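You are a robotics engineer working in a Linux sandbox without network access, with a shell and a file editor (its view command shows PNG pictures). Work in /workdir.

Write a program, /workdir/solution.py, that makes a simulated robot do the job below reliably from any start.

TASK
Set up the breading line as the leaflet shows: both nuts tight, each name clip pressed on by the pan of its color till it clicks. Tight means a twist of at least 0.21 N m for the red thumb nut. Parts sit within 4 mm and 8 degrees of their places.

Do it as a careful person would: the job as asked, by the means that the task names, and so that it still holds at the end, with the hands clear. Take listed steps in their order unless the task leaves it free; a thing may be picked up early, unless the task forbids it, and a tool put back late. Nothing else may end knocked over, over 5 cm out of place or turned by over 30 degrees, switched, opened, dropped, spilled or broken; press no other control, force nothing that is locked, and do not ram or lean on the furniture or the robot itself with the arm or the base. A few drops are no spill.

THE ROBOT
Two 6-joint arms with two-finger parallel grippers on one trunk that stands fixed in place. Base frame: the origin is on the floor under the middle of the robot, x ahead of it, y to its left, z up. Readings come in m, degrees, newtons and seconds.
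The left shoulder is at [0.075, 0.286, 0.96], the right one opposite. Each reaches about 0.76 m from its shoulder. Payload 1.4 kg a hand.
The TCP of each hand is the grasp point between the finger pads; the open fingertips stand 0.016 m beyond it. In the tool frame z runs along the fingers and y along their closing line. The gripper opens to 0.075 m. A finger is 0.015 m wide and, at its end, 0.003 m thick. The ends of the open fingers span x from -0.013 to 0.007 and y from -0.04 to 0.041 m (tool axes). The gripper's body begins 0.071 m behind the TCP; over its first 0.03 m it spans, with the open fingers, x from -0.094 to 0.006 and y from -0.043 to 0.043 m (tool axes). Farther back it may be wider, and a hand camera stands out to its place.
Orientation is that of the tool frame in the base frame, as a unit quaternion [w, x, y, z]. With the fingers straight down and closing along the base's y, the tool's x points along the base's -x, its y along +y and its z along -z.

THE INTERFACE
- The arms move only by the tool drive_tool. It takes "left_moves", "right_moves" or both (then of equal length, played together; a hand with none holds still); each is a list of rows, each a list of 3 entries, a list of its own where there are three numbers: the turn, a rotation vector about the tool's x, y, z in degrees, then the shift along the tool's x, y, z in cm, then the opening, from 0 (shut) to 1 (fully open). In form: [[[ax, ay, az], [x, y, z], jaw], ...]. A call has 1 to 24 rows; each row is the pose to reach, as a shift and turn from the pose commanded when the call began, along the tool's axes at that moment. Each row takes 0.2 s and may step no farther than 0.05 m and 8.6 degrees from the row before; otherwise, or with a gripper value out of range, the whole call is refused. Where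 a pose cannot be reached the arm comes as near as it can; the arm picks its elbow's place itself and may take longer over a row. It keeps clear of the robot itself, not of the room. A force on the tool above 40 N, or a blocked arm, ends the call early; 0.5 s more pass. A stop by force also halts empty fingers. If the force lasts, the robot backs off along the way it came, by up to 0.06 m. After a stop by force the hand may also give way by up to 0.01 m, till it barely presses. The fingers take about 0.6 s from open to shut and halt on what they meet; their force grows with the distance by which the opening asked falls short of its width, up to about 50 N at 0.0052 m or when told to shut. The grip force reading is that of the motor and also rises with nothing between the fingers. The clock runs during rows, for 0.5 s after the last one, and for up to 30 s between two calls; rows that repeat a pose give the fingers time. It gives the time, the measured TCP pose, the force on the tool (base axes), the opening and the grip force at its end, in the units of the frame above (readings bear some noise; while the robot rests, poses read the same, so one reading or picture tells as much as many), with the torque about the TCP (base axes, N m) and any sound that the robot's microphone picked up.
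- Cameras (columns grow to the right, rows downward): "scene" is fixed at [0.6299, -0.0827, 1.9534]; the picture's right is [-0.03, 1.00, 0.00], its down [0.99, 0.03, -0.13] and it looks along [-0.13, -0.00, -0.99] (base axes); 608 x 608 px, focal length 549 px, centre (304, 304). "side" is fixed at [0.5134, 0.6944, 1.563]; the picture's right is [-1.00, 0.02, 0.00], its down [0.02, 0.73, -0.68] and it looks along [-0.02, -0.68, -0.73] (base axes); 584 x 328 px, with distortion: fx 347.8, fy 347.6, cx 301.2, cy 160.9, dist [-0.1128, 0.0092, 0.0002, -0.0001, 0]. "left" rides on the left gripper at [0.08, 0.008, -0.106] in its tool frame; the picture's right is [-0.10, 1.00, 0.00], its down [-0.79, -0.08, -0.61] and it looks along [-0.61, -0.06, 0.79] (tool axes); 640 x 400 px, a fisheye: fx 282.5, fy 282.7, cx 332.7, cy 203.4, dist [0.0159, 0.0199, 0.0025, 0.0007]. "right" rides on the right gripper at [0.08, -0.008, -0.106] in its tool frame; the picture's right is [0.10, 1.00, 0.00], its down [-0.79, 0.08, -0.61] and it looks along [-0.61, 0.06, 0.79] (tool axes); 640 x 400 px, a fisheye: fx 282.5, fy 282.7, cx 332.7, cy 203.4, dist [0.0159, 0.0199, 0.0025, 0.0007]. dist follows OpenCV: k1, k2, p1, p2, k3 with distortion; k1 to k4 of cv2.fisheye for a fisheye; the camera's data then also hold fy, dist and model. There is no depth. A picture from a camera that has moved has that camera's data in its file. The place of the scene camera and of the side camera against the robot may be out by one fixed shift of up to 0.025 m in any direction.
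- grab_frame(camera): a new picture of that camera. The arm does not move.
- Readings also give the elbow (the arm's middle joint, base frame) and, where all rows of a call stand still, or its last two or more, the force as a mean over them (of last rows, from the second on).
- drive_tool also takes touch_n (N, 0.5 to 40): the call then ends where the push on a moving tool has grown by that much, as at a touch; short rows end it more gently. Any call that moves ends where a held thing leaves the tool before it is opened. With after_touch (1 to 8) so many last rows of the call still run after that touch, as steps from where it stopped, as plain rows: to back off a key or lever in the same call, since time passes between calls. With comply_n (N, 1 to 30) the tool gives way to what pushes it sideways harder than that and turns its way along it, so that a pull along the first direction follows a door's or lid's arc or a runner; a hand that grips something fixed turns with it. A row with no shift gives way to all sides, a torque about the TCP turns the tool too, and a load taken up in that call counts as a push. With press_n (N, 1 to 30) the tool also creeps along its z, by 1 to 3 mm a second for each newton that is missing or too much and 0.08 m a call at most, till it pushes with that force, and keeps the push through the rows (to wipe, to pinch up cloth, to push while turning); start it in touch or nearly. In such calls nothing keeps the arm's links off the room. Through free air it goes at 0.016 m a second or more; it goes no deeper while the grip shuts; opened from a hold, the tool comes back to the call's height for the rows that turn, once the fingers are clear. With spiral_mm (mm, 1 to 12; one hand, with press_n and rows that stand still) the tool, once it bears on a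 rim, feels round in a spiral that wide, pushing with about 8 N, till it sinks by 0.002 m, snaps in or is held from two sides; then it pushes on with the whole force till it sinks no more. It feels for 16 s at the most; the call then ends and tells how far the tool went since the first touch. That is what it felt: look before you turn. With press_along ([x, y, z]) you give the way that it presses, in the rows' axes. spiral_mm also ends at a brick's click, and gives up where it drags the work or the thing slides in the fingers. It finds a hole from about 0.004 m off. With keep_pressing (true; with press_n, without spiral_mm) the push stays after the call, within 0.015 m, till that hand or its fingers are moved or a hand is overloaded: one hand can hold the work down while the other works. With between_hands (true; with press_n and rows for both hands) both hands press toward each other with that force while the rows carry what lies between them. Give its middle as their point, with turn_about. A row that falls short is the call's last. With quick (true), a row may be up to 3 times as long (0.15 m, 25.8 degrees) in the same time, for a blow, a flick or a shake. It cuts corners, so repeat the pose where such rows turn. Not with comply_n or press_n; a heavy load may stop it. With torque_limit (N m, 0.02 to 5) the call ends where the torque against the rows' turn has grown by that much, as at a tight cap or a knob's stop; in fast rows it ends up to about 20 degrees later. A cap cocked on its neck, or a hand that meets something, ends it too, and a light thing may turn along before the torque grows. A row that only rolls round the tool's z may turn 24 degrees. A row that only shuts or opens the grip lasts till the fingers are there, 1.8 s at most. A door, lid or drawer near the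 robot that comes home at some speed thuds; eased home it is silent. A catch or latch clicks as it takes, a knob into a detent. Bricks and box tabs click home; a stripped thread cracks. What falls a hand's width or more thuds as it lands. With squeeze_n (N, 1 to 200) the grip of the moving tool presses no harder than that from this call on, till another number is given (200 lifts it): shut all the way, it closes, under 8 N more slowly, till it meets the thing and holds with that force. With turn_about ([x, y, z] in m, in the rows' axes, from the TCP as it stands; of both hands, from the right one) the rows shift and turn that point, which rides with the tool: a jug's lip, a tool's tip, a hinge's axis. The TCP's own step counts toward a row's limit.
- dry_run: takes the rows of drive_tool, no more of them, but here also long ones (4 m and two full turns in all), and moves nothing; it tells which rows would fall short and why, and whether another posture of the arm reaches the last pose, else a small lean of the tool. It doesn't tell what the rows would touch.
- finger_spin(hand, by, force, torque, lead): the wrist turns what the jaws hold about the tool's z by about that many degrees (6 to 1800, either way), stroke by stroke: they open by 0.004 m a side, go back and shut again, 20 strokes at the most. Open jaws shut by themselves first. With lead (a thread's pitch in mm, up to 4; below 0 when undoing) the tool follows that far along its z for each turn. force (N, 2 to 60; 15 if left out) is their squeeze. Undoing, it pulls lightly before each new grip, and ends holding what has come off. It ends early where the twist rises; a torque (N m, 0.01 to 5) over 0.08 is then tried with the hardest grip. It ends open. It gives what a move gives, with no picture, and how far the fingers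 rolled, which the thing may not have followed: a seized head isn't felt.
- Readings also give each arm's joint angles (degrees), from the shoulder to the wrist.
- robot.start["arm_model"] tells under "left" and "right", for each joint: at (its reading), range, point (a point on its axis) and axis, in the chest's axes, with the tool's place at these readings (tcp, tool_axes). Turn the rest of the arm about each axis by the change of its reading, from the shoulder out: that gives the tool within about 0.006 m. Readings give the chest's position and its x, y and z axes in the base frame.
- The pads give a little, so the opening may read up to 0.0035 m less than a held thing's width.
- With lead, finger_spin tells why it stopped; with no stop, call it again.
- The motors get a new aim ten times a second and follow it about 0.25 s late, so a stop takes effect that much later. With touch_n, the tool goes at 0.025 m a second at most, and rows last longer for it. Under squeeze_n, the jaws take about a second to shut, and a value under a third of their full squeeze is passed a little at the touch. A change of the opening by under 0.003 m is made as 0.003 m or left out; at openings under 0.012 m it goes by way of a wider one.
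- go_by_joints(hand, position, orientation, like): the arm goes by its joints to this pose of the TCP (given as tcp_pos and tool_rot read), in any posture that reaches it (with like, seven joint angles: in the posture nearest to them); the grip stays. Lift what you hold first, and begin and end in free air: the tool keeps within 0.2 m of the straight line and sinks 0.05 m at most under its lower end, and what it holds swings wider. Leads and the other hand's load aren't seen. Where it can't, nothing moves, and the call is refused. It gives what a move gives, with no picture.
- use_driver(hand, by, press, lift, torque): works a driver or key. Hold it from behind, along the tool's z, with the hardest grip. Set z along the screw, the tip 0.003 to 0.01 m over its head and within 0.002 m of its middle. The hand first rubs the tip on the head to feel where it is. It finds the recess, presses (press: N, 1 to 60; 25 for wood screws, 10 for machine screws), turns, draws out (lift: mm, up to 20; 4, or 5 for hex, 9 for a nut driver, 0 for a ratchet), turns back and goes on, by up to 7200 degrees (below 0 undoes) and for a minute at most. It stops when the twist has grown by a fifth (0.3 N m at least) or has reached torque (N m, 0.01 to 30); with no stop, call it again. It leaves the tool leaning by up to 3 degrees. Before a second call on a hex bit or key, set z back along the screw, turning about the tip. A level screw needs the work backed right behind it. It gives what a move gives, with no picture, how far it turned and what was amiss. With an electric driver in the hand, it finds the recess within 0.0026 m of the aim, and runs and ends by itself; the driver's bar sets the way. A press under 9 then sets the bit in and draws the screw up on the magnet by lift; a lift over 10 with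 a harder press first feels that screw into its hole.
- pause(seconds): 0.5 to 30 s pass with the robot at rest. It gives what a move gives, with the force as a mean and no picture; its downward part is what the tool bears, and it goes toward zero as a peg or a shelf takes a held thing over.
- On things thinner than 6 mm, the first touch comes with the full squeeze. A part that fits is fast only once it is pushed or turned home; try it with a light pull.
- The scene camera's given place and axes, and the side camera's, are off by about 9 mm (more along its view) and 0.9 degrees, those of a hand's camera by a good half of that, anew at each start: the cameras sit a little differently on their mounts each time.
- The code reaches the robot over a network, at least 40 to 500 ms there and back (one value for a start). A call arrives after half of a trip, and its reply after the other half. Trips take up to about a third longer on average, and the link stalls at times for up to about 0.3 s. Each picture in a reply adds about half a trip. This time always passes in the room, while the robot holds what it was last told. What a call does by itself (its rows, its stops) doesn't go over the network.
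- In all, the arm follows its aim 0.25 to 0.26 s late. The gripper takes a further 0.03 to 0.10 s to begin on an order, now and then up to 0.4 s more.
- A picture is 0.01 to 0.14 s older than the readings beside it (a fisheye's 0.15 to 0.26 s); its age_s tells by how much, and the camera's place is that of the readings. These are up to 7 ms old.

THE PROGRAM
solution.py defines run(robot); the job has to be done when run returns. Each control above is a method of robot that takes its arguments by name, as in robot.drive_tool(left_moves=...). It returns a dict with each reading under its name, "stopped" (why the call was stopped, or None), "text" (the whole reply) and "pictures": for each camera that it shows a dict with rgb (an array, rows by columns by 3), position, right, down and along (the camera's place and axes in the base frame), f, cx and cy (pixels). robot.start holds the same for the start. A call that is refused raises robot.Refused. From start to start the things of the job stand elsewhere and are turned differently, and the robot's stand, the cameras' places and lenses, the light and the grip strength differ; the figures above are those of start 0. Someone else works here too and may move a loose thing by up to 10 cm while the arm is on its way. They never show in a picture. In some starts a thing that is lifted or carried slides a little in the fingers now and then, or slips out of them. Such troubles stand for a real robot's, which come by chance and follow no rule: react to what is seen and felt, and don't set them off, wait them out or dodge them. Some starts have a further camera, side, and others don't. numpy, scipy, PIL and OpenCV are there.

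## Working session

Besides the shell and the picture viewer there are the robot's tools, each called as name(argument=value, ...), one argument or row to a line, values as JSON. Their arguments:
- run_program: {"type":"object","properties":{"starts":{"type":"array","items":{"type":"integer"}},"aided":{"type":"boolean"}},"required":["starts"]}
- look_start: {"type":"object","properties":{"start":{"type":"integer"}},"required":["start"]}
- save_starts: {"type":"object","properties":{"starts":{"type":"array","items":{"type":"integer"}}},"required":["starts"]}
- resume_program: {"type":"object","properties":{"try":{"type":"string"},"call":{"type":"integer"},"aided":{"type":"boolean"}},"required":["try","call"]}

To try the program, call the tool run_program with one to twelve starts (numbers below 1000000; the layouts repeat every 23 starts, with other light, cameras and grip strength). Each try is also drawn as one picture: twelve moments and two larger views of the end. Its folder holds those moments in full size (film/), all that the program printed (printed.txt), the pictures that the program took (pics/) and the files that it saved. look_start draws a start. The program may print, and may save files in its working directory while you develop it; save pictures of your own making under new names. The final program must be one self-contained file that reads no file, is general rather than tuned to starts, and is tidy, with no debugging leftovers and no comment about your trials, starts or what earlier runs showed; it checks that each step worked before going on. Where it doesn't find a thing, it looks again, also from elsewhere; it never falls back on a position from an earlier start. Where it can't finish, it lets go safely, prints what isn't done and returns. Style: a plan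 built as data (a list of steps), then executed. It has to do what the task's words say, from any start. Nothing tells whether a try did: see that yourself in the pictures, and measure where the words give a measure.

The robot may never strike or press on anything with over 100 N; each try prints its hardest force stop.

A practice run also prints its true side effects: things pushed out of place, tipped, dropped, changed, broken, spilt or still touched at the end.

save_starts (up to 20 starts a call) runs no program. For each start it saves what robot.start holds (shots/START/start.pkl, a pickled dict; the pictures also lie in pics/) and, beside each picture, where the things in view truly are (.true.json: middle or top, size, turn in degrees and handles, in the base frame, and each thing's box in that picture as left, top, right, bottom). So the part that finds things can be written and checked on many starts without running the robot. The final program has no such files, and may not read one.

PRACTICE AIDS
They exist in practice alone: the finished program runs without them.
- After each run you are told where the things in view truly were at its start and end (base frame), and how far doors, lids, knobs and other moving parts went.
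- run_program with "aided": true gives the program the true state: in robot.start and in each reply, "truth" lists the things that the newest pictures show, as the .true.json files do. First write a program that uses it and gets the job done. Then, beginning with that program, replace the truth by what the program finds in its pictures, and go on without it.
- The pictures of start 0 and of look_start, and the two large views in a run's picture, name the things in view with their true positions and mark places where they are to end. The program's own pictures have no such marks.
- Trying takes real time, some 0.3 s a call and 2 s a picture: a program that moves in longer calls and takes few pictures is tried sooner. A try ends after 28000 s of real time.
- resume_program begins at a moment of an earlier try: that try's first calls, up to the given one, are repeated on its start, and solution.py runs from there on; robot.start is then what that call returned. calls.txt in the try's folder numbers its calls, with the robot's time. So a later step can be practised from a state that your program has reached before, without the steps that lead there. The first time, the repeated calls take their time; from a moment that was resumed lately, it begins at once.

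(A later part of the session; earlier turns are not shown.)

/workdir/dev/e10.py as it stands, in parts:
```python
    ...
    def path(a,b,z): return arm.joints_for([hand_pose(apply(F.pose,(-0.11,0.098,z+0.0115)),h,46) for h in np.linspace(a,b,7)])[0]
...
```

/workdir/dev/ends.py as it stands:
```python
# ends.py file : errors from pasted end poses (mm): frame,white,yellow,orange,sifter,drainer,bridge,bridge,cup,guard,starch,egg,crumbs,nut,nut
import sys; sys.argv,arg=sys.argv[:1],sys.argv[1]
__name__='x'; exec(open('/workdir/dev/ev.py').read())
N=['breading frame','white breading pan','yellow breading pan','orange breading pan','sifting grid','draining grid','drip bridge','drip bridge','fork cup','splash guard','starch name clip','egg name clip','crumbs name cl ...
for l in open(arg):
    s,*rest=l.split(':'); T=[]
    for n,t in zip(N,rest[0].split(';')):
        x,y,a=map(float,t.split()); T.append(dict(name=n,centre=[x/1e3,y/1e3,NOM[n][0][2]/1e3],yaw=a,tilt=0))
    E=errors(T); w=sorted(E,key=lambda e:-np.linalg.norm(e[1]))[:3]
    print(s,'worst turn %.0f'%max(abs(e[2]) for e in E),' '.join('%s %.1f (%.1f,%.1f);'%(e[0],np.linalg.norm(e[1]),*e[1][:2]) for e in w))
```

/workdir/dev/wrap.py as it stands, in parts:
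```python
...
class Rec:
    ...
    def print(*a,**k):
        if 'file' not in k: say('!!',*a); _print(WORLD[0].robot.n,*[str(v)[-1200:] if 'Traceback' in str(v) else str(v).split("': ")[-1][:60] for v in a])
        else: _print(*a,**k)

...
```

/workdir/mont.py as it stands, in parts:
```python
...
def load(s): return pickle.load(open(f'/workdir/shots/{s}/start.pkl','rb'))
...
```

run_program(
  starts=[1035,1036,1038,1039,1040,1041,1042,1043,1044,1045,1046,1060],
)

```text
start 1035: the program ran to its end; ended at 3334 s after 1176 calls; force stops 0; side effects: none; picture: runs/073_start1035/film.png
truly, at the start (base frame, m): breading frame middle [0.622, -0.059, 0.778], turned -85.0 degrees; white breading pan middle [0.551, 0.264, 0.765], turned -4.0 degrees; yellow breading pan middle [0.782, 0.282, 0.765], turned -137.0 degrees; orange breading pan middle [0.418, 0.253, 0.765], turned -3.0 degrees; sifting grid middle [0.714, -0.337, 0.761], turned -74.0 degrees; draining grid middle [0.561, -0.352, 0.761], turned -6.0 degrees; drip bridge middle [0.476, -0.377, 0.755], turned -169.0 degrees; drip bridge middle [0.413, -0.369, 0.755], turned 0.0 degrees; fork cup middle [0.513, -0.584, 0.782], turned -74.0 degrees; splash guard middle [0.443, -0.05, 0.777], turned -90.0 degrees; starch name clip middle [0.38, -0.099, 0.747], turned 79.0 degrees; egg name clip middle [0.383, 0.05, 0.747], turned -111.0 degrees; crumbs name clip middle [0.382, -0.211, 0.747], turned -8.0 degrees; red thumb nut middle [0.399, 0.135, 0.748], turned 85.0 degrees; red thumb nut middle [0.356, -0.321, 0.748], turned 155.0 degrees
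truly, at the end (base frame, m): breading frame middle [0.441, -0.095, 0.778], turned -90.0 degrees; white breading pan middle [0.439, 0.038, 0.776], turned -90.0 degrees; yellow breading pan middle [0.44, -0.068, 0.776], turned 90.0 degrees; orange breading pan middle [0.44, -0.171, 0.776], turned -90.0 degrees; sifting grid middle [0.439, 0.039, 0.776], turned -90.0 degrees; draining grid middle [0.441, -0.066, 0.776], turned 90.0 degrees; drip bridge middle [0.44, -0.014, 0.805], turned -89.0 degrees; drip bridge middle [0.438, -0.119, 0.805], turned 90.0 degrees; fork cup middle [0.469, -0.254, 0.788], turned -14.0 degrees; splash guard middle [0.539, -0.067, 0.835], turned -90.0 degrees; starch name clip middle [0.341, 0.038, 0.805], turned 89.0 degrees; egg name clip middle [0.341, -0.067, 0.805], turned -90.0 degrees; crumbs name clip middle [0.341, -0.172, 0.805], turned 90.0 degrees; red thumb nut middle [0.537, 0.043, 0.812], turned -161.0 degrees; red thumb nut middle [0.537, -0.177, 0.812], turned 122.0 degrees
The nut 1 stood a twist of 0.85 N m.
The nut 2 stood a twist of 0.71 N m.
The breading line is set up.

start 1036: the program ran to its end; ended at 3102 s after 1213 calls; force stops 0; side effects: none; picture: runs/073_start1036/film.png
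truly, at the start (base frame, m): breading frame middle [0.603, -0.204, 0.778], turned -91.0 degrees; white breading pan middle [0.578, 0.123, 0.765], turned 6.0 degrees; yellow breading pan middle [0.766, 0.255, 0.765], turned 29.0 degrees; orange breading pan middle [0.432, 0.172, 0.765], turned -1.0 degrees; sifting grid middle [0.804, -0.425, 0.761], turned -23.0 degrees; draining grid middle [0.595, -0.55, 0.761], turned 169.0 degrees; drip bridge middle [0.435, -0.434, 0.755], turned 86.0 degrees; drip bridge middle [0.421, -0.58, 0.755], turned 13.0 degrees; fork cup middle [0.495, -0.628, 0.782], turned -169.0 degrees; splash guard middle [0.444, -0.149, 0.777], turned -92.0 degrees; starch name clip middle [0.366, -0.165, 0.747], turned -83.0 degrees; egg name clip middle [0.369, -0.072, 0.747], turned 103.0 degrees; crumbs name clip middle [0.367, -0.276, 0.747], turned 25.0 degrees; red thumb nut middle [0.473, 0.034, 0.748], turned 137.0 degrees; red thumb nut middle [0.437, -0.346, 0.748], turned 158.0 degrees
truly, at the end (base frame, m): breading frame middle [0.443, -0.201, 0.778], turned -89.0 degrees; white breading pan middle [0.441, -0.069, 0.776], turned 90.0 degrees; yellow breading pan middle [0.441, -0.174, 0.776], turned -89.0 degrees; orange breading pan middle [0.442, -0.278, 0.776], turned -89.0 degrees; sifting grid middle [0.441, -0.069, 0.776], turned 90.0 degrees; draining grid middle [0.441, -0.17, 0.776], turned -89.0 degrees; drip bridge middle [0.443, -0.226, 0.805], turned 90.0 degrees; drip bridge middle [0.441, -0.121, 0.805], turned 91.0 degrees; fork cup middle [0.473, -0.359, 0.788], turned -168.0 degrees; splash guard middle [0.541, -0.173, 0.835], turned -90.0 degrees; starch name clip middle [0.343, -0.069, 0.805], turned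 -90.0 degrees; egg name clip middle [0.344, -0.174, 0.805], turned -90.0 degrees; crumbs name clip middle [0.345, -0.279, 0.805], turned 91.0 degrees; red thumb nut middle [0.539, -0.062, 0.812], turned 45.0 degrees; red thumb nut middle [0.541, -0.282, 0.812], turned 166.0 degrees
The nut 1 stood a twist of 0.55 N m.
The nut 2 stood a twist of 0.55 N m.
Trouble in 'lay the grids in their pans': the sifting grid was out of reach
The breading line is set up.

start 1038: the program ran to its end; ended at 3756 s after 1540 calls; force stops 0; side effects: none; picture: runs/073_start1038/film.png
truly, at the start (base frame, m): breading frame middle [0.647, -0.106, 0.778], turned -93.0 degrees; white breading pan middle [0.563, 0.227, 0.765], turned -18.0 degrees; yellow breading pan middle [0.753, 0.216, 0.765], turned 104.0 degrees; orange breading pan middle [0.409, 0.272, 0.765], turned -1.0 degrees; sifting grid middle [0.743, -0.432, 0.761], turned -162.0 degrees; draining grid middle [0.621, -0.398, 0.761], turned -9.0 degrees; drip bridge middle [0.48, -0.468, 0.755], turned 160.0 degrees; drip bridge middle [0.38, -0.435, 0.755], turned -2.0 degrees; fork cup middle [0.486, -0.61, 0.782], turned -152.0 degrees; splash guard middle [0.452, -0.066, 0.777], turned -90.0 degrees; starch name clip middle [0.38, -0.104, 0.747], turned -87.0 degrees; egg name clip middle [0.381, 0.059, 0.747], turned -63.0 degrees; crumbs name clip middle [0.368, -0.191, 0.747], turned 106.0 degrees; red thumb nut middle [0.439, 0.14, 0.748], turned 2.0 degrees; red thumb nut middle [0.442, -0.279, 0.748], turned 83.0 degrees
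truly, at the end (base frame, m): breading frame middle [0.449, -0.112, 0.778], turned -90.0 degrees; white breading pan middle [0.448, 0.021, 0.776], turned -91.0 degrees; yellow breading pan middle [0.447, -0.084, 0.776], turned 90.0 degrees; orange breading pan middle [0.447, -0.188, 0.776], turned -90.0 degrees; sifting grid middle [0.449, 0.02, 0.776], turned -91.0 degrees; draining grid middle [0.448, -0.085, 0.776], turned 90.0 degrees; drip bridge middle [0.447, -0.031, 0.805], turned -90.0 degrees; drip bridge middle [0.447, -0.137, 0.805], turned 90.0 degrees; fork cup middle [0.477, -0.272, 0.788], turned -19.0 degrees; splash guard middle [0.547, -0.085, 0.835], turned -90.0 degrees; starch name clip middle [0.35, 0.021, 0.805], turned 90.0 degrees; egg name clip middle [0.35, -0.084, 0.805], turned -91.0 degrees; crumbs name clip middle [0.35, -0.189, 0.805], turned 90.0 degrees; red thumb nut middle [0.546, 0.026, 0.812], turned -94.0 degrees; red thumb nut middle [0.545, -0.194, 0.812], turned 56.0 degrees
The nut 1 stood a twist of 0.38 N m.
The nut 2 stood a twist of 0.59 N m.
Trouble in 'press the name clips on': the starch clip does not go onto its seat
Trouble in 'stand the fork cup in its hole': the cup is not where it was expected
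The breading line is set up.

start 1039: the program ran to its end; ended at 3889 s after 1314 calls; force stops 0; side effects: none; picture: runs/073_start1039/film.png
truly, at the start (base frame, m): breading frame middle [0.593, 0.051, 0.778], turned -90.0 degrees; white breading pan middle [0.581, 0.39, 0.765], turned -150.0 degrees; yellow breading pan middle [0.788, 0.357, 0.765], turned 176.0 degrees; orange breading pan middle [0.4, 0.382, 0.765], turned 0.0 degrees; sifting grid middle [0.721, -0.211, 0.761], turned 87.0 degrees; draining grid middle [0.561, -0.261, 0.761], turned 14.0 degrees; drip bridge middle [0.726, -0.36, 0.755], turned -126.0 degrees; drip bridge middle [0.547, -0.422, 0.755], turned 16.0 degrees; fork cup middle [0.439, -0.318, 0.782], turned 68.0 degrees; splash guard middle [0.444, 0.05, 0.777], turned -90.0 degrees; starch name clip middle [0.386, 0.104, 0.747], turned 130.0 degrees; egg name clip middle [0.382, 0.178, 0.747], turned 119.0 degrees; crumbs name clip middle [0.374, -0.053, 0.747], turned -128.0 degrees; red thumb nut middle [0.402, 0.256, 0.748], turned -129.0 degrees; red thumb nut middle [0.472, -0.257, 0.748], turned -95.0 degrees
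truly, at the end (base frame, m): breading frame middle [0.441, 0.044, 0.778], turned -90.0 degrees; white breading pan middle [0.438, 0.175, 0.776], turned -90.0 degrees; yellow breading pan middle [0.439, 0.072, 0.776], turned 90.0 degrees; orange breading pan middle [0.44, -0.033, 0.776], turned -90.0 degrees; sifting grid middle [0.442, 0.176, 0.776], turned 90.0 degrees; draining grid middle [0.44, 0.072, 0.776], turned 90.0 degrees; drip bridge middle [0.44, 0.125, 0.805], turned -89.0 degrees; drip bridge middle [0.44, 0.02, 0.805], turned 91.0 degrees; fork cup middle [0.471, -0.116, 0.788], turned 131.0 degrees; splash guard middle [0.539, 0.071, 0.835], turned -90.0 degrees; starch name clip middle [0.341, 0.175, 0.805], turned 91.0 degrees; egg name clip middle [0.342, 0.07, 0.805], turned 91.0 degrees; crumbs name clip middle [0.342, -0.035, 0.805], turned -90.0 degrees; red thumb nut middle [0.537, 0.182, 0.812], turned 140.0 degrees; red thumb nut middle [0.538, -0.038, 0.812], turned -34.0 degrees
The nut 1 stood a twist of 0.56 N m.
The nut 2 stood a twist of 0.59 N m.
Trouble in 'hang the pans in the frame': something is in the way of the left hand
something is in the way of the left hand
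Trouble in 'stand the fork cup in its hole': the cup is not where it was expected
The breading line is set up.

start 1040: the program ran to its end; ended at 3880 s after 1389 calls; force stops 0; side effects: none; picture: runs/073_start1040/film.png
truly, at the start (base frame, m): breading frame middle [0.65, 0.058, 0.778], turned -94.0 degrees; white breading pan middle [0.548, 0.406, 0.765], turned 0.0 degrees; yellow breading pan middle [0.703, 0.329, 0.765], turned 86.0 degrees; orange breading pan middle [0.411, 0.369, 0.765], turned -6.0 degrees; sifting grid middle [0.771, -0.225, 0.761], turned 125.0 degrees; draining grid middle [0.578, -0.224, 0.761], turned 0.0 degrees; drip bridge middle [0.497, -0.28, 0.755], turned -178.0 degrees; drip bridge middle [0.406, -0.285, 0.755], turned -15.0 degrees; fork cup middle [0.664, -0.354, 0.782], turned 136.0 degrees; splash guard middle [0.476, 0.05, 0.777], turned -93.0 degrees; starch name clip middle [0.371, 0.07, 0.747], turned -88.0 degrees; egg name clip middle [0.395, 0.171, 0.747], turned -10.0 degrees; crumbs name clip middle [0.393, -0.045, 0.747], turned -29.0 degrees; red thumb nut middle [0.416, 0.25, 0.748], turned 119.0 degrees; red thumb nut middle [0.382, -0.13, 0.748], turned -95.0 degrees
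truly, at the end (base frame, m): breading frame middle [0.449, 0.045, 0.778], turned -90.0 degrees; white breading pan middle [0.446, 0.177, 0.776], turned -90.0 degrees; yellow breading pan middle [0.447, 0.073, 0.776], turned 90.0 degrees; orange breading pan middle [0.447, -0.032, 0.776], turned -91.0 degrees; sifting grid middle [0.446, 0.175, 0.776], turned -89.0 degrees; draining grid middle [0.448, 0.073, 0.776], turned -90.0 degrees; drip bridge middle [0.446, 0.125, 0.805], turned 89.0 degrees; drip bridge middle [0.447, 0.02, 0.805], turned -90.0 degrees; fork cup middle [0.478, -0.115, 0.788], turned -162.0 degrees; splash guard middle [0.546, 0.073, 0.835], turned -90.0 degrees; starch name clip middle [0.349, 0.177, 0.805], turned -91.0 degrees; egg name clip middle [0.349, 0.072, 0.805], turned -90.0 degrees; crumbs name clip middle [0.35, -0.033, 0.805], turned 90.0 degrees; red thumb nut middle [0.545, 0.183, 0.812], turned -60.0 degrees; red thumb nut middle [0.546, -0.037, 0.812], turned -179.0 degrees
The nut 1 stood a twist of 0.60 N m.
The nut 2 stood a twist of 0.59 N m.
Trouble in 'lay the grids in their pans': the right arm was stopped: stopped in row 8 (right hand): the held thing left the tool; the commanded pose is now the measured one
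Trouble in 'set the drip bridges over the joints': the bridge 1 cannot be put down the way it is held
The breading line is set up.

start 1041: the program ran to its end; ended at 3521 s after 1324 calls; force stops 0; side effects: none; picture: runs/073_start1041/film.png
truly, at the start (base frame, m): breading frame middle [0.656, -0.071, 0.778], turned 86.0 degrees; white breading pan middle [0.549, 0.245, 0.765], turned 0.0 degrees; yellow breading pan middle [0.794, 0.253, 0.765], turned 144.0 degrees; orange breading pan middle [0.408, 0.185, 0.765], turned -6.0 degrees; sifting grid middle [0.735, -0.429, 0.761], turned 29.0 degrees; draining grid middle [0.707, -0.564, 0.761], turned -81.0 degrees; drip bridge middle [0.408, -0.399, 0.755], turned 8.0 degrees; drip bridge middle [0.449, -0.548, 0.755], turned -21.0 degrees; fork cup middle [0.561, -0.316, 0.782], turned -156.0 degrees; splash guard middle [0.466, -0.103, 0.777], turned -90.0 degrees; starch name clip middle [0.407, -0.095, 0.747], turned 68.0 degrees; egg name clip middle [0.379, -0.02, 0.747], turned -97.0 degrees; crumbs name clip middle [0.41, -0.168, 0.747], turned -102.0 degrees; red thumb nut middle [0.377, 0.051, 0.748], turned -23.0 degrees; red thumb nut middle [0.392, -0.3, 0.748], turned -119.0 degrees
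truly, at the end (base frame, m): breading frame middle [0.445, -0.193, 0.778], turned 90.0 degrees; white breading pan middle [0.444, -0.326, 0.776], turned 90.0 degrees; yellow breading pan middle [0.447, -0.22, 0.776], turned -90.0 degrees; orange breading pan middle [0.446, -0.116, 0.776], turned 89.0 degrees; sifting grid middle [0.447, -0.324, 0.776], turned 90.0 degrees; draining grid middle [0.446, -0.219, 0.776], turned -91.0 degrees; drip bridge middle [0.445, -0.272, 0.805], turned 90.0 degrees; drip bridge middle [0.445, -0.168, 0.805], turned 90.0 degrees; fork cup middle [0.416, -0.033, 0.788], turned -124.0 degrees; splash guard middle [0.347, -0.219, 0.835], turned 90.0 degrees; starch name clip middle [0.543, -0.326, 0.805], turned -90.0 degrees; egg name clip middle [0.544, -0.221, 0.805], turned -89.0 degrees; crumbs name clip middle [0.544, -0.116, 0.805], turned -90.0 degrees; red thumb nut middle [0.348, -0.11, 0.812], turned 84.0 degrees; red thumb nut middle [0.347, -0.33, 0.812], turned -172.0 degrees
Trouble in 'bring the frame within reach': the sifting grid has left its place
Trouble in 'set the splash guard on its studs': something is in the way of the right hand
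The nut 1 stood a twist of 1.07 N m.
Trouble in 'tighten the thumb nuts': the right arm was stopped: stopped in row 19 (right hand): the held thing left the tool; the commanded pose is now the measured one
The nut 2 stood a twist of 0.56 N m.
Trouble in 'hang the pans in the frame': something is in the way of the left hand
something is in the way of the left hand
The breading line is set up.

start 1042: the program ran to its end; ended at 3315 s after 1330 calls; force stops 0; side effects: none; picture: runs/073_start1042/film.png
truly, at the start (base frame, m): breading frame middle [0.606, -0.003, 0.778], turned -90.0 degrees; white breading pan middle [0.58, 0.37, 0.765], turned 25.0 degrees; yellow breading pan middle [0.789, 0.279, 0.765], turned 101.0 degrees; orange breading pan middle [0.418, 0.295, 0.765], turned -8.0 degrees; sifting grid middle [0.721, -0.324, 0.761], turned 143.0 degrees; draining grid middle [0.59, -0.322, 0.761], turned 3.0 degrees; drip bridge middle [0.549, -0.501, 0.755], turned 170.0 degrees; drip bridge middle [0.384, -0.323, 0.755], turned 155.0 degrees; fork cup middle [0.474, -0.325, 0.782], turned -48.0 degrees; splash guard middle [0.452, 0.012, 0.777], turned -91.0 degrees; starch name clip middle [0.383, -0.015, 0.747], turned -58.0 degrees; egg name clip middle [0.383, 0.057, 0.747], turned -152.0 degrees; crumbs name clip middle [0.387, -0.177, 0.747], turned -116.0 degrees; red thumb nut middle [0.393, 0.145, 0.748], turned 2.0 degrees; red thumb nut middle [0.454, -0.227, 0.748], turned 22.0 degrees
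truly, at the end (base frame, m): breading frame middle [0.445, -0.002, 0.778], turned -90.0 degrees; white breading pan middle [0.442, 0.13, 0.776], turned 90.0 degrees; yellow breading pan middle [0.442, 0.024, 0.776], turned 90.0 degrees; orange breading pan middle [0.443, -0.079, 0.776], turned -90.0 degrees; sifting grid middle [0.444, 0.129, 0.776], turned -91.0 degrees; draining grid middle [0.442, 0.024, 0.776], turned 89.0 degrees; drip bridge middle [0.443, 0.077, 0.805], turned -91.0 degrees; drip bridge middle [0.443, -0.027, 0.805], turned 91.0 degrees; fork cup middle [0.474, -0.162, 0.788], turned -78.0 degrees; splash guard middle [0.542, 0.025, 0.835], turned -90.0 degrees; starch name clip middle [0.344, 0.129, 0.805], turned -90.0 degrees; egg name clip middle [0.345, 0.024, 0.805], turned -90.0 degrees; crumbs name clip middle [0.346, -0.081, 0.805], turned -90.0 degrees; red thumb nut middle [0.54, 0.136, 0.812], turned -75.0 degrees; red thumb nut middle [0.542, -0.084, 0.812], turned -10.0 degrees
The nut 1 stood a twist of 0.60 N m.
The nut 2 stood a twist of 0.75 N m.
The breading line is set up.

start 1043: the program ran to its end; ended at 3562 s after 1247 calls; force stops 0; side effects: none; picture: runs/073_start1043/film.png
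truly, at the start (base frame, m): breading frame middle [0.657, -0.027, 0.778], turned -79.0 degrees; white breading pan middle [0.534, 0.299, 0.765], turned -2.0 degrees; yellow breading pan middle [0.698, 0.358, 0.765], turned 40.0 degrees; orange breading pan middle [0.401, 0.332, 0.765], turned -170.0 degrees; sifting grid middle [0.778, -0.411, 0.761], turned 77.0 degrees; draining grid middle [0.58, -0.356, 0.761], turned 11.0 degrees; drip bridge middle [0.424, -0.406, 0.755], turned 61.0 degrees; drip bridge middle [0.569, -0.488, 0.755], turned 88.0 degrees; fork cup middle [0.67, -0.302, 0.782], turned -174.0 degrees; splash guard middle [0.459, -0.028, 0.777], turned -93.0 degrees; starch name clip middle [0.383, -0.036, 0.747], turned 87.0 degrees; egg name clip middle [0.396, 0.045, 0.747], turned -88.0 degrees; crumbs name clip middle [0.36, -0.161, 0.747], turned -82.0 degrees; red thumb nut middle [0.424, 0.174, 0.748], turned -88.0 degrees; red thumb nut middle [0.438, -0.262, 0.748], turned 103.0 degrees
truly, at the end (base frame, m): breading frame middle [0.438, -0.031, 0.778], turned -91.0 degrees; white breading pan middle [0.438, 0.1, 0.776], turned -91.0 degrees; yellow breading pan middle [0.438, -0.004, 0.776], turned 89.0 degrees; orange breading pan middle [0.435, -0.109, 0.776], turned -91.0 degrees; sifting grid middle [0.44, 0.102, 0.776], turned 90.0 degrees; draining grid middle [0.438, -0.004, 0.776], turned 89.0 degrees; drip bridge middle [0.436, -0.055, 0.805], turned 90.0 degrees; drip bridge middle [0.439, 0.049, 0.805], turned 89.0 degrees; fork cup middle [0.463, -0.191, 0.788], turned 156.0 degrees; splash guard middle [0.536, -0.005, 0.835], turned -91.0 degrees; starch name clip middle [0.341, 0.103, 0.805], turned 88.0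 degrees; egg name clip middle [0.339, -0.002, 0.805], turned -91.0 degrees; crumbs name clip middle [0.338, -0.107, 0.805], turned -90.0 degrees; red thumb nut middle [0.537, 0.105, 0.812], turned -143.0 degrees; red thumb nut middle [0.534, -0.115, 0.812], turned 46.0 degrees
Trouble in 'bring the frame within reach': the egg clip is not where it was expected
The nut 1 stood a twist of 0.88 N m.
The nut 2 stood a twist of 1.19 N m.
The breading line is set up.

start 1044: the program ran to its end; ended at 3510 s after 1325 calls; force stops 0; side effects: none; picture: runs/073_start1044/film.png
truly, at the start (base frame, m): breading frame middle [0.696, 0.018, 0.778], turned -92.0 degrees; white breading pan middle [0.614, 0.354, 0.765], turned -9.0 degrees; yellow breading pan middle [0.795, 0.377, 0.765], turned 171.0 degrees; orange breading pan middle [0.47, 0.414, 0.765], turned 0.0 degrees; sifting grid middle [0.685, -0.269, 0.761], turned -3.0 degrees; draining grid middle [0.606, -0.436, 0.761], turned -118.0 degrees; drip bridge middle [0.553, -0.258, 0.755], turned -94.0 degrees; drip bridge middle [0.448, -0.276, 0.755], turned 11.0 degrees; fork cup middle [0.473, -0.482, 0.782], turned 114.0 degrees; splash guard middle [0.501, 0.046, 0.777], turned -90.0 degrees; starch name clip middle [0.437, 0.031, 0.747], turned 160.0 degrees; egg name clip middle [0.416, 0.088, 0.747], turned -22.0 degrees; crumbs name clip middle [0.434, -0.033, 0.747], turned 69.0 degrees; red thumb nut middle [0.489, 0.239, 0.748], turned -27.0 degrees; red thumb nut middle [0.47, -0.135, 0.748], turned 7.0 degrees
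truly, at the end (base frame, m): breading frame middle [0.484, 0.013, 0.778], turned -91.0 degrees; white breading pan middle [0.485, 0.145, 0.776], turned -91.0 degrees; yellow breading pan middle [0.483, 0.04, 0.776], turned 89.0 degrees; orange breading pan middle [0.48, -0.065, 0.776], turned -91.0 degrees; sifting grid middle [0.485, 0.145, 0.776], turned 90.0 degrees; draining grid middle [0.486, 0.04, 0.776], turned -91.0 degrees; drip bridge middle [0.485, -0.012, 0.805], turned -91.0 degrees; drip bridge middle [0.485, 0.094, 0.805], turned 89.0 degrees; fork cup middle [0.509, -0.148, 0.788], turned 158.0 degrees; splash guard middle [0.583, 0.04, 0.835], turned -91.0 degrees; starch name clip middle [0.388, 0.148, 0.805], turned 89.0 degrees; egg name clip middle [0.386, 0.043, 0.805], turned -91.0 degrees; crumbs name clip middle [0.383, -0.062, 0.805], turned 88.0 degrees; red thumb nut middle [0.584, 0.149, 0.812], turned -34.0 degrees; red thumb nut middle [0.579, -0.071, 0.812], turned 100.0 degrees
Trouble in 'set the thumb nuts on the studs': the nut 1 is not where it was expected
Trouble in 'tighten the thumb nuts': the fingers did not close on the nut 1
The nut 1 stood a twist of 0.69 N m.
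The nut 2 stood a twist of 0.60 N m.
The breading line is set up.

start 1045: the program ran to its end; ended at 3260 s after 1218 calls; force stops 0; side effects: none; picture: runs/073_start1045/film.png
truly, at the start (base frame, m): breading frame middle [0.646, -0.106, 0.778], turned 81.0 degrees; white breading pan middle [0.555, 0.244, 0.765], turned -11.0 degrees; yellow breading pan middle [0.758, 0.245, 0.765], turned 62.0 degrees; orange breading pan middle [0.411, 0.248, 0.765], turned 6.0 degrees; sifting grid middle [0.663, -0.406, 0.761], turned 120.0 degrees; draining grid middle [0.694, -0.583, 0.761], turned 79.0 degrees; drip bridge middle [0.507, -0.596, 0.755], turned 26.0 degrees; drip bridge middle [0.41, -0.403, 0.755], turned -30.0 degrees; fork cup middle [0.514, -0.388, 0.782], turned -125.0 degrees; splash guard middle [0.453, -0.116, 0.777], turned -87.0 degrees; starch name clip middle [0.374, -0.048, 0.747], turned -153.0 degrees; egg name clip middle [0.386, 0.032, 0.747], turned 30.0 degrees; crumbs name clip middle [0.382, -0.185, 0.747], turned -64.0 degrees; red thumb nut middle [0.423, 0.091, 0.748], turned -40.0 degrees; red thumb nut middle [0.392, -0.248, 0.748], turned 117.0 degrees
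truly, at the end (base frame, m): breading frame middle [0.458, -0.14, 0.778], turned 91.0 degrees; white breading pan middle [0.461, -0.272, 0.776], turned -89.0 degrees; yellow breading pan middle [0.46, -0.167, 0.776], turned 92.0 degrees; orange breading pan middle [0.457, -0.062, 0.776], turned 91.0 degrees; sifting grid middle [0.461, -0.273, 0.776], turned -89.0 degrees; draining grid middle [0.461, -0.167, 0.776], turned 91.0 degrees; drip bridge middle [0.459, -0.114, 0.805], turned 91.0 degrees; drip bridge middle [0.461, -0.22, 0.805], turned -89.0 degrees; fork cup middle [0.426, 0.019, 0.788], turned -17.0 degrees; splash guard middle [0.36, -0.17, 0.835], turned 91.0 degrees; starch name clip middle [0.56, -0.27, 0.805], turned -89.0 degrees; egg name clip middle [0.558, -0.165, 0.805], turned 90.0 degrees; crumbs name clip middle [0.556, -0.06, 0.805], turned 91.0 degrees; red thumb nut middle [0.36, -0.059, 0.812], turned 127.0 degrees; red thumb nut middle [0.364, -0.279, 0.812], turned 77.0 degrees
Trouble in 'bring the frame within reach': the orange pan has left its place
The nut 1 stood a twist of 0.53 N m.
The nut 2 stood a twist of 0.39 N m.
Trouble in 'hang the pans in the frame': the right arm was stopped: stopped in row 7 (right hand): the held thing left the tool; the commanded pose is now the measured one
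The breading line is set up.

start 1046: the program ran to its end; ended at 3418 s after 1350 calls; force stops 0; side effects: none; picture: runs/073_start1046/film.png
truly, at the start (base frame, m): breading frame middle [0.692, 0.005, 0.778], turned -77.0 degrees; white breading pan middle [0.555, 0.338, 0.765], turned -1.0 degrees; yellow breading pan middle [0.732, 0.427, 0.765], turned -170.0 degrees; orange breading pan middle [0.42, 0.325, 0.765], turned 0.0 degrees; sifting grid middle [0.711, -0.438, 0.761], turned -83.0 degrees; draining grid middle [0.61, -0.29, 0.761], turned 12.0 degrees; drip bridge middle [0.743, -0.283, 0.755], turned -93.0 degrees; drip bridge middle [0.405, -0.266, 0.755], turned 6.0 degrees; fork cup middle [0.471, -0.445, 0.782], turned 134.0 degrees; splash guard middle [0.457, 0.016, 0.777], turned -88.0 degrees; starch name clip middle [0.369, -0.027, 0.747], turned -118.0 degrees; egg name clip middle [0.387, 0.162, 0.747], turned 142.0 degrees; crumbs name clip middle [0.387, -0.089, 0.747], turned 4.0 degrees; red thumb nut middle [0.471, 0.2, 0.748], turned -153.0 degrees; red thumb nut middle [0.415, -0.162, 0.748], turned 120.0 degrees
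truly, at the end (base frame, m): breading frame middle [0.446, 0.017, 0.778], turned -92.0 degrees; white breading pan middle [0.449, 0.149, 0.776], turned -92.0 degrees; yellow breading pan middle [0.445, 0.045, 0.776], turned 89.0 degrees; orange breading pan middle [0.443, -0.06, 0.776], turned -92.0 degrees; sifting grid middle [0.449, 0.15, 0.776], turned -92.0 degrees; draining grid middle [0.445, 0.045, 0.776], turned 90.0 degrees; drip bridge middle [0.447, 0.098, 0.805], turned -91.0 degrees; drip bridge middle [0.443, -0.009, 0.805], turned -91.0 degrees; fork cup middle [0.47, -0.144, 0.788], turned -152.0 degrees; splash guard middle [0.544, 0.042, 0.835], turned -92.0 degrees; starch name clip middle [0.35, 0.152, 0.805], turned -92.0 degrees; egg name clip middle [0.347, 0.047, 0.805], turned 89.0 degrees; crumbs name clip middle [0.345, -0.058, 0.805], turned 88.0 degrees; red thumb nut middle [0.546, 0.152, 0.812], turned 9.0 degrees; red thumb nut middle [0.54, -0.068, 0.812], turned -143.0 degrees
The nut 1 stood a twist of 0.47 N m.
The nut 2 stood a twist of 0.75 N m.
The breading line is set up.

start 1060: the program ran to its end; ended at 3370 s after 1353 calls; force stops 0; side effects: none; picture: runs/073_start1060/film.png
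truly, at the start (base frame, m): breading frame middle [0.667, 0.011, 0.778], turned -87.0 degrees; white breading pan middle [0.595, 0.388, 0.765], turned 1.0 degrees; yellow breading pan middle [0.789, 0.372, 0.765], turned -112.0 degrees; orange breading pan middle [0.46, 0.376, 0.765], turned -177.0 degrees; sifting grid middle [0.688, -0.258, 0.761], turned 94.0 degrees; draining grid middle [0.546, -0.282, 0.761], turned 21.0 degrees; drip bridge middle [0.474, -0.441, 0.755], turned -164.0 degrees; drip bridge middle [0.46, -0.25, 0.755], turned -1.0 degrees; fork cup middle [0.77, -0.385, 0.782], turned -160.0 degrees; splash guard middle [0.494, 0.052, 0.777], turned 92.0 degrees; starch name clip middle [0.424, 0.104, 0.747], turned -44.0 degrees; egg name clip middle [0.423, 0.171, 0.747], turned -71.0 degrees; crumbs name clip middle [0.42, 0.017, 0.747], turned -54.0 degrees; red thumb nut middle [0.547, 0.254, 0.748], turned -79.0 degrees; red thumb nut middle [0.502, -0.154, 0.748], turned -153.0 degrees
truly, at the end (base frame, m): breading frame middle [0.496, 0.028, 0.778], turned -89.0 degrees; white breading pan middle [0.49, 0.161, 0.776], turned -89.0 degrees; yellow breading pan middle [0.493, 0.056, 0.776], turned -89.0 degrees; orange breading pan middle [0.496, -0.049, 0.776], turned 92.0 degrees; sifting grid middle [0.492, 0.161, 0.776], turned 92.0 degrees; draining grid middle [0.494, 0.056, 0.776], turned 92.0 degrees; drip bridge middle [0.491, 0.11, 0.805], turned -88.0 degrees; drip bridge middle [0.494, 0.004, 0.805], turned -89.0 degrees; fork cup middle [0.528, -0.131, 0.788], turned -129.0 degrees; splash guard middle [0.593, 0.058, 0.835], turned -89.0 degrees; starch name clip middle [0.393, 0.158, 0.805], turned -88.0 degrees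; egg name clip middle [0.396, 0.053, 0.805], turned -90.0 degrees; crumbs name clip middle [0.398, -0.052, 0.805], turned -90.0 degrees; red thumb nut middle [0.589, 0.168, 0.812], turned -80.0 degrees; red thumb nut middle [0.594, -0.052, 0.812], turned 176.0 degrees
The nut 1 stood a twist of 0.63 N m.
The nut 2 stood a twist of 0.62 N m.
The breading line is set up.
```

```bash
cd /workdir && cat > /tmp/e073.txt <<'EOF'
1035:441 -95 -90;439 38 -90;440 -68 90;440 -171 -90;439 39 -90;441 -66 90;440 -14 -89;438 -119 90;469 -254 0;539 -67 -90;341 38 89;341 -67 -90;341 -172 90;537 43 0;537 -177 0
1036:443 -201 -89;441 -69 90;441 -174 -89;442 -278 -89;441 -69 90;441 -170 -89;443 -226 90;441 -121 91;473 -359 0;541 -173 -90;343 -69 -90;344 -174 -90;345 -279 91;539 -62 0;541 -282 0
1038:449 -112 -90;448 21 -91;447 -84 90;447 -188 -90;449 20 -91;448 -85 90;447 -31 -90;447 -137 90;477 -272 0;547 -85 -90;350 21 90;350 -84 -91;350 -189 90;546 26 0;545 -194 0
1039:441 44 -90;438 175 -90;439 72 90;440 -33 -90;442 176 90;440 72 90;440 125 -89;440 20 91;471 -116 0;539 71 -90;341 175 91;342 70 91;342 -35 -90;537 182 0;538 -38 0
1040:449 45 -90;446 177 -90;447 73 90;447 -32 -91;446 175 -89;448 73 -90;446 125 89;447 20 -90;478 -115 0;546 73 -90;349 177 -91;349 72 -90;350 -33 90;545 183 0;546 -37 0
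1041:445 -193 90;444 -326 90;447 -220 -90;446 -116 89;447 -324 90;446 -219 -91;445 -272 90;445 -168 90;416 -33 0;347 -219 90;543 -326 -90;544 -221 -89;544 -116 -90;348 -110 0;347 -330 0
1042:445 -2 -90;442 130 90;442 24 90;443 -79 -90;444 129 -91;442 24 89;443 77 -91;443 -27 91;474 -162 0;542 25 -90;344 129 -90;345 24 -90;346 -81 -90;540 136 0;542 -84 0
1043:438 -31 -91;438 100 -91;438 -4 89;435 -109 -91;440 102 90;438 -4 89;436 -55 90;439 49 89;463 -191 0;536 -5 -91;341 103 88;339 -2 -91;338 -107 -90;537 105 0;534 -115 0
1044:484 13 -91;485 145 -91;483 40 89;480 -65 -91;485 145 90;486 40 -91;485 -12 -91;485 94 89;509 -148 0;583 40 -91;388 148 89;386 43 -91;383 -62 88;584 149 0;579 -71 0
1045:458 -140 91;461 -272 -89;460 -167 92;457 -62 91;461 -273 -89;461 -167 91;459 -114 91;461 -220 -89;426 19 0;360 -170 91;560 -270 -89;558 -165 90;556 -60 91;360 -59 0;364 -279 0
1046:446 17 -92;449 149 -92;445 45 89;443 -60 -92;449 150 -92;445 45 90;447 98 -91;443 -9 -91;470 -144 0;544 42 -92;350 152 -92;347 47 89;345 -58 88;546 152 0;540 -68 0
1060:496 28 -89;490 161 -89;493 56 -89;496 -49 92;492 161 92;494 56 92;491 110 -88;494 4 -89;528 -131 0;593 58 -89;393 158 -88;396 53 -90;398 -52 -90;589 168 0;594 -52 0
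EOF
python dev/ends.py /tmp/e073.txt; for s in 1036 1039 1041 1038 1044; do echo $s $(grep -n go_by runs/073_start$s/calls.txt | tail -n +3 | cut -d: -f1) :; python - $s <<'EOF'
import sys,glob,os
d='/workdir/runs/073_start'+sys.argv[1]
fs=[f for f in sorted(glob.glob(d+'/pics/*.png'),key=lambda f:int(os.path.basename(f).split('_')[0])) if '/000_' not in f]
calls=[int(l.split()[0]) for l in open(d+'/calls.txt') if 'grab_frame' in l]
print('  scene at',[n for n,f in zip(calls,fs) if 'scene' in f])
EOF
done; python - <<'EOF'
import cv2,glob,numpy as np,os
ims=[]
for d in sorted(glob.glob('/workdir/runs/073_start*')):
    f=sorted(glob.glob(d+'/pics/*.png'),key=lambda f:int(os.path.basename(f).split('_')[0]))[-1]
    im=cv2.resize(cv2.imread(f),None,fx=.75,fy=.75,interpolation=cv2.INTER_AREA)[:250]; cv2.putText(im,d[-4:],(4,16),0,.55,(0,255,255),2); ims.append(im)
cv2.imwrite('/workdir/v/a.png',np.vstack([np.hstack(ims[i:i+3]) for i in range(0,12,3)]))
EOF
```

```text
1035 worst turn 1 draining grid 2.2 (-1.1,1.9); orange breading pan 1.4 (-1.1,0.9); yellow breading pan 1.3 (0.9,0.9);
1036 worst turn 1 draining grid 3.2 (-3.1,-0.8); fork cup 1.5 (-1.3,-0.6); yellow breading pan 1.3 (0.9,-0.9);
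1038 worst turn 1 sifting grid 1.4 (0.9,1.1); orange breading pan 1.3 (-1.1,-0.6); splash guard 1.1 (0.8,-0.8);
1039 worst turn 1 sifting grid 3.2 (0.1,3.2); drip bridge 1.7 (-1.5,0.9); drip bridge 1.5 (-1.5,0.1);
1040 worst turn 1 sifting grid 2.6 (2.5,-0.9); splash guard 1.4 (-0.0,-1.4); drip bridge 1.1 (-0.0,-1.1);
1041 worst turn 1 sifting grid 2.3 (1.5,-1.8); splash guard 1.6 (1.0,-1.3); draining grid 1.5 (1.5,-0.3);
1042 worst turn 2 sifting grid 2.3 (1.1,2.0); yellow breading pan 1.5 (1.1,-1.0); draining grid 1.5 (1.1,-1.0);
1043 worst turn 1 white breading pan 1.7 (1.5,-0.8); fork cup 1.6 (-0.4,-1.6); splash guard 1.3 (0.1,-1.3);
1044 worst turn 1 drip bridge 2.7 (0.3,2.7); draining grid 2.6 (0.8,2.5); orange breading pan 1.5 (0.9,-1.2);
1045 worst turn 1 sifting grid 1.4 (-0.9,1.1); white breading pan 1.1 (0.1,1.1); draining grid 1.0 (0.0,-1.0);
1046 worst turn 1 drip bridge 1.3 (1.0,-0.8); sifting grid 1.2 (-0.6,1.1); white breading pan 1.2 (0.4,1.1);
1060 worst turn 1 drip bridge 2.4 (-2.1,-1.3); drip bridge 1.4 (-1.0,-0.9); white breading pan 1.2 (-0.6,-1.1);
1036 :
  scene at [9, 970, 971]
1039 :
  scene at [9, 911, 912, 1276, 1277]
1041 822 :
  scene at [9, 122, 321, 827, 987, 988]
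1038 :
  scene at [9, 1373, 1502]
1044 :
  scene at [9, 338, 339, 576]
```

View /workdir/v/a.png

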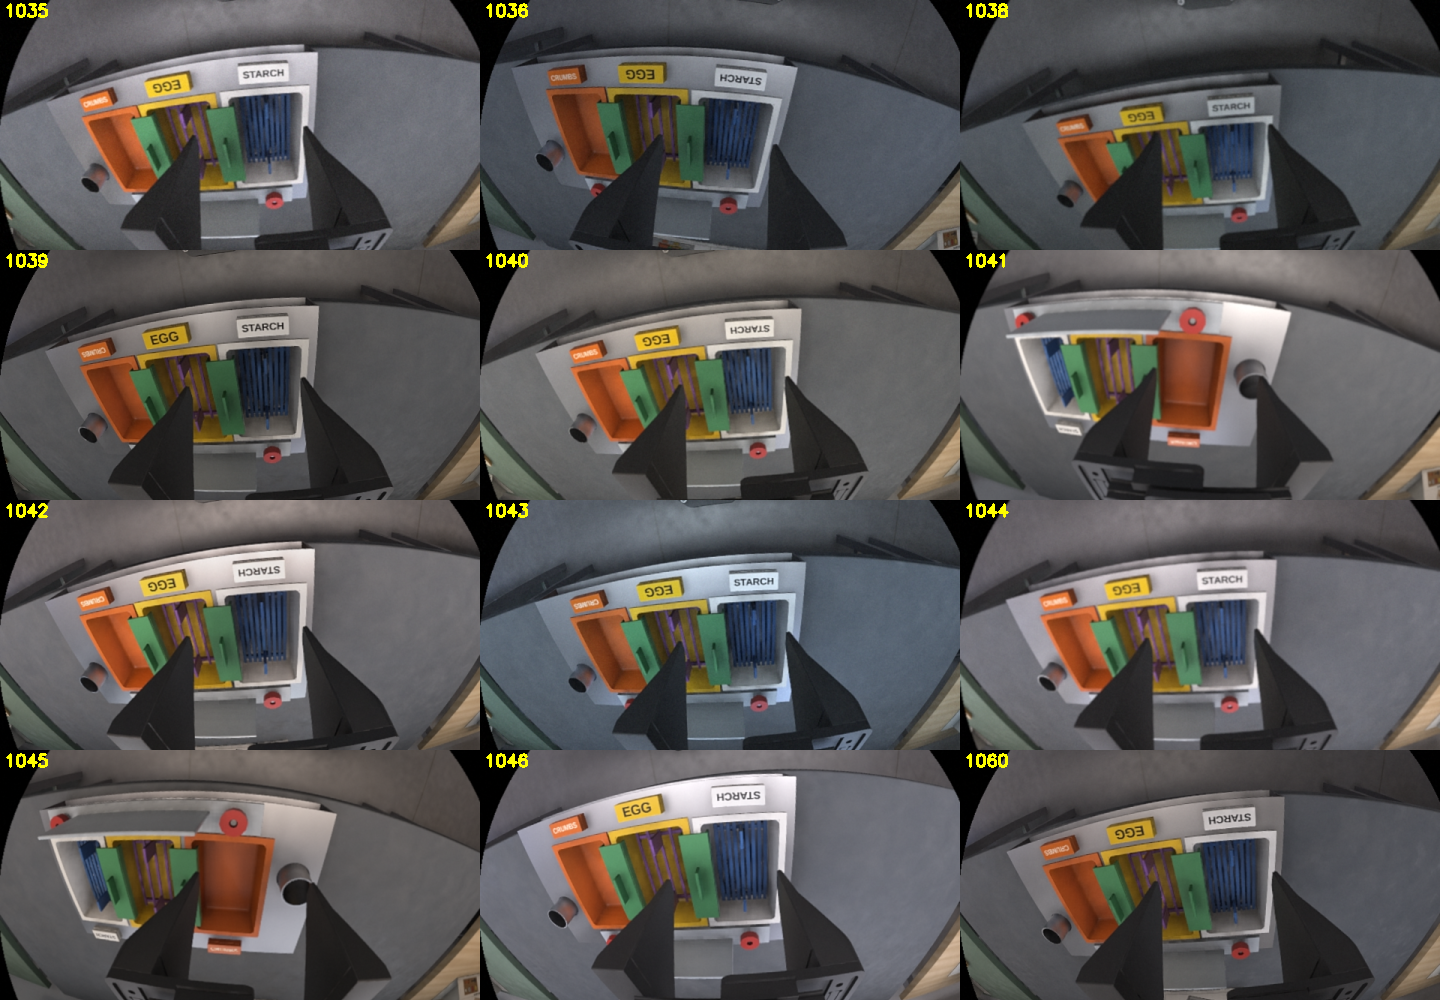

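```bash
cd /workdir && ls v | head -50; ls *.md *.txt notes* 2>/dev/null; ls -d runs/00* ; ls runs/00*/pics 2>/dev/null | head -40; python - <<'EOF'
import json
t=json.load(open('/workdir/shots/0/pics/000_scene.true.json'))
print(t.keys() if isinstance(t,dict) else '')
for k,v in t.items():
    if k!='things': print(k,str(v)[:1500])
for o in t['things']:
    if 'clip' in o['name'] or 'leaf' in o['name']: print(o)
EOF
```

```text
L00.png
L01.png
L02.png
L03.png
L04.png
L05.png
L06.png
L07.png
L08.png
L09.png
L10.png
L11.png
L12.png
L13.png
L14.png
L15.png
L16.png
L17.png
L18.png
L19.png
L20.png
L21.png
L22.png
L23.png
a.png
b.png
c.png
leaflet.png
look46.png
look47.png
look48.png
look52.png
m0.png
m1.png
runs/003_start6
runs/004_start0
runs/005_start21
runs/006_start21
runs/007_start0
runs/007_start13
runs/007_start19
runs/007_start2
runs/007_start21
runs/007_start5
runs/008_start21
runs/009_start21
000_scene.png
dict_keys(['time_s', 'things'])
time_s 0.0
{'name': 'starch name clip', 'centre': [0.38, -0.099, 0.747], 'size': [0.052, 0.02, 0.014], 'yaw': 79.0, 'tilt': 0, 'foot_top_z': [0.74, 0.754], 'box': [283, 253, 308, 267]}
{'name': 'egg name clip', 'centre': [0.383, 0.05, 0.747], 'size': [0.052, 0.02, 0.014], 'yaw': -111.0, 'tilt': 0, 'foot_top_z': [0.74, 0.754], 'box': [350, 253, 375, 270]}
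{'name': 'crumbs name clip', 'centre': [0.382, -0.211, 0.747], 'size': [0.052, 0.02, 0.014], 'yaw': -8.0, 'tilt': 0, 'foot_top_z': [0.74, 0.754], 'box': [240, 249, 252, 273]}
```

```bash
cd /workdir && cmp solution.py /tmp/solution_v3.py && echo same && wc solution.py && ls v | head -80
```

```text
same
  2433  15542 124310 solution.py
L00.png
L01.png
L02.png
L03.png
L04.png
L05.png
L06.png
L07.png
L08.png
L09.png
L10.png
L11.png
L12.png
L13.png
L14.png
L15.png
L16.png
L17.png
L18.png
L19.png
L20.png
L21.png
L22.png
L23.png
a.png
b.png
c.png
leaflet.png
look46.png
look47.png
look48.png
look52.png
m0.png
m1.png
```

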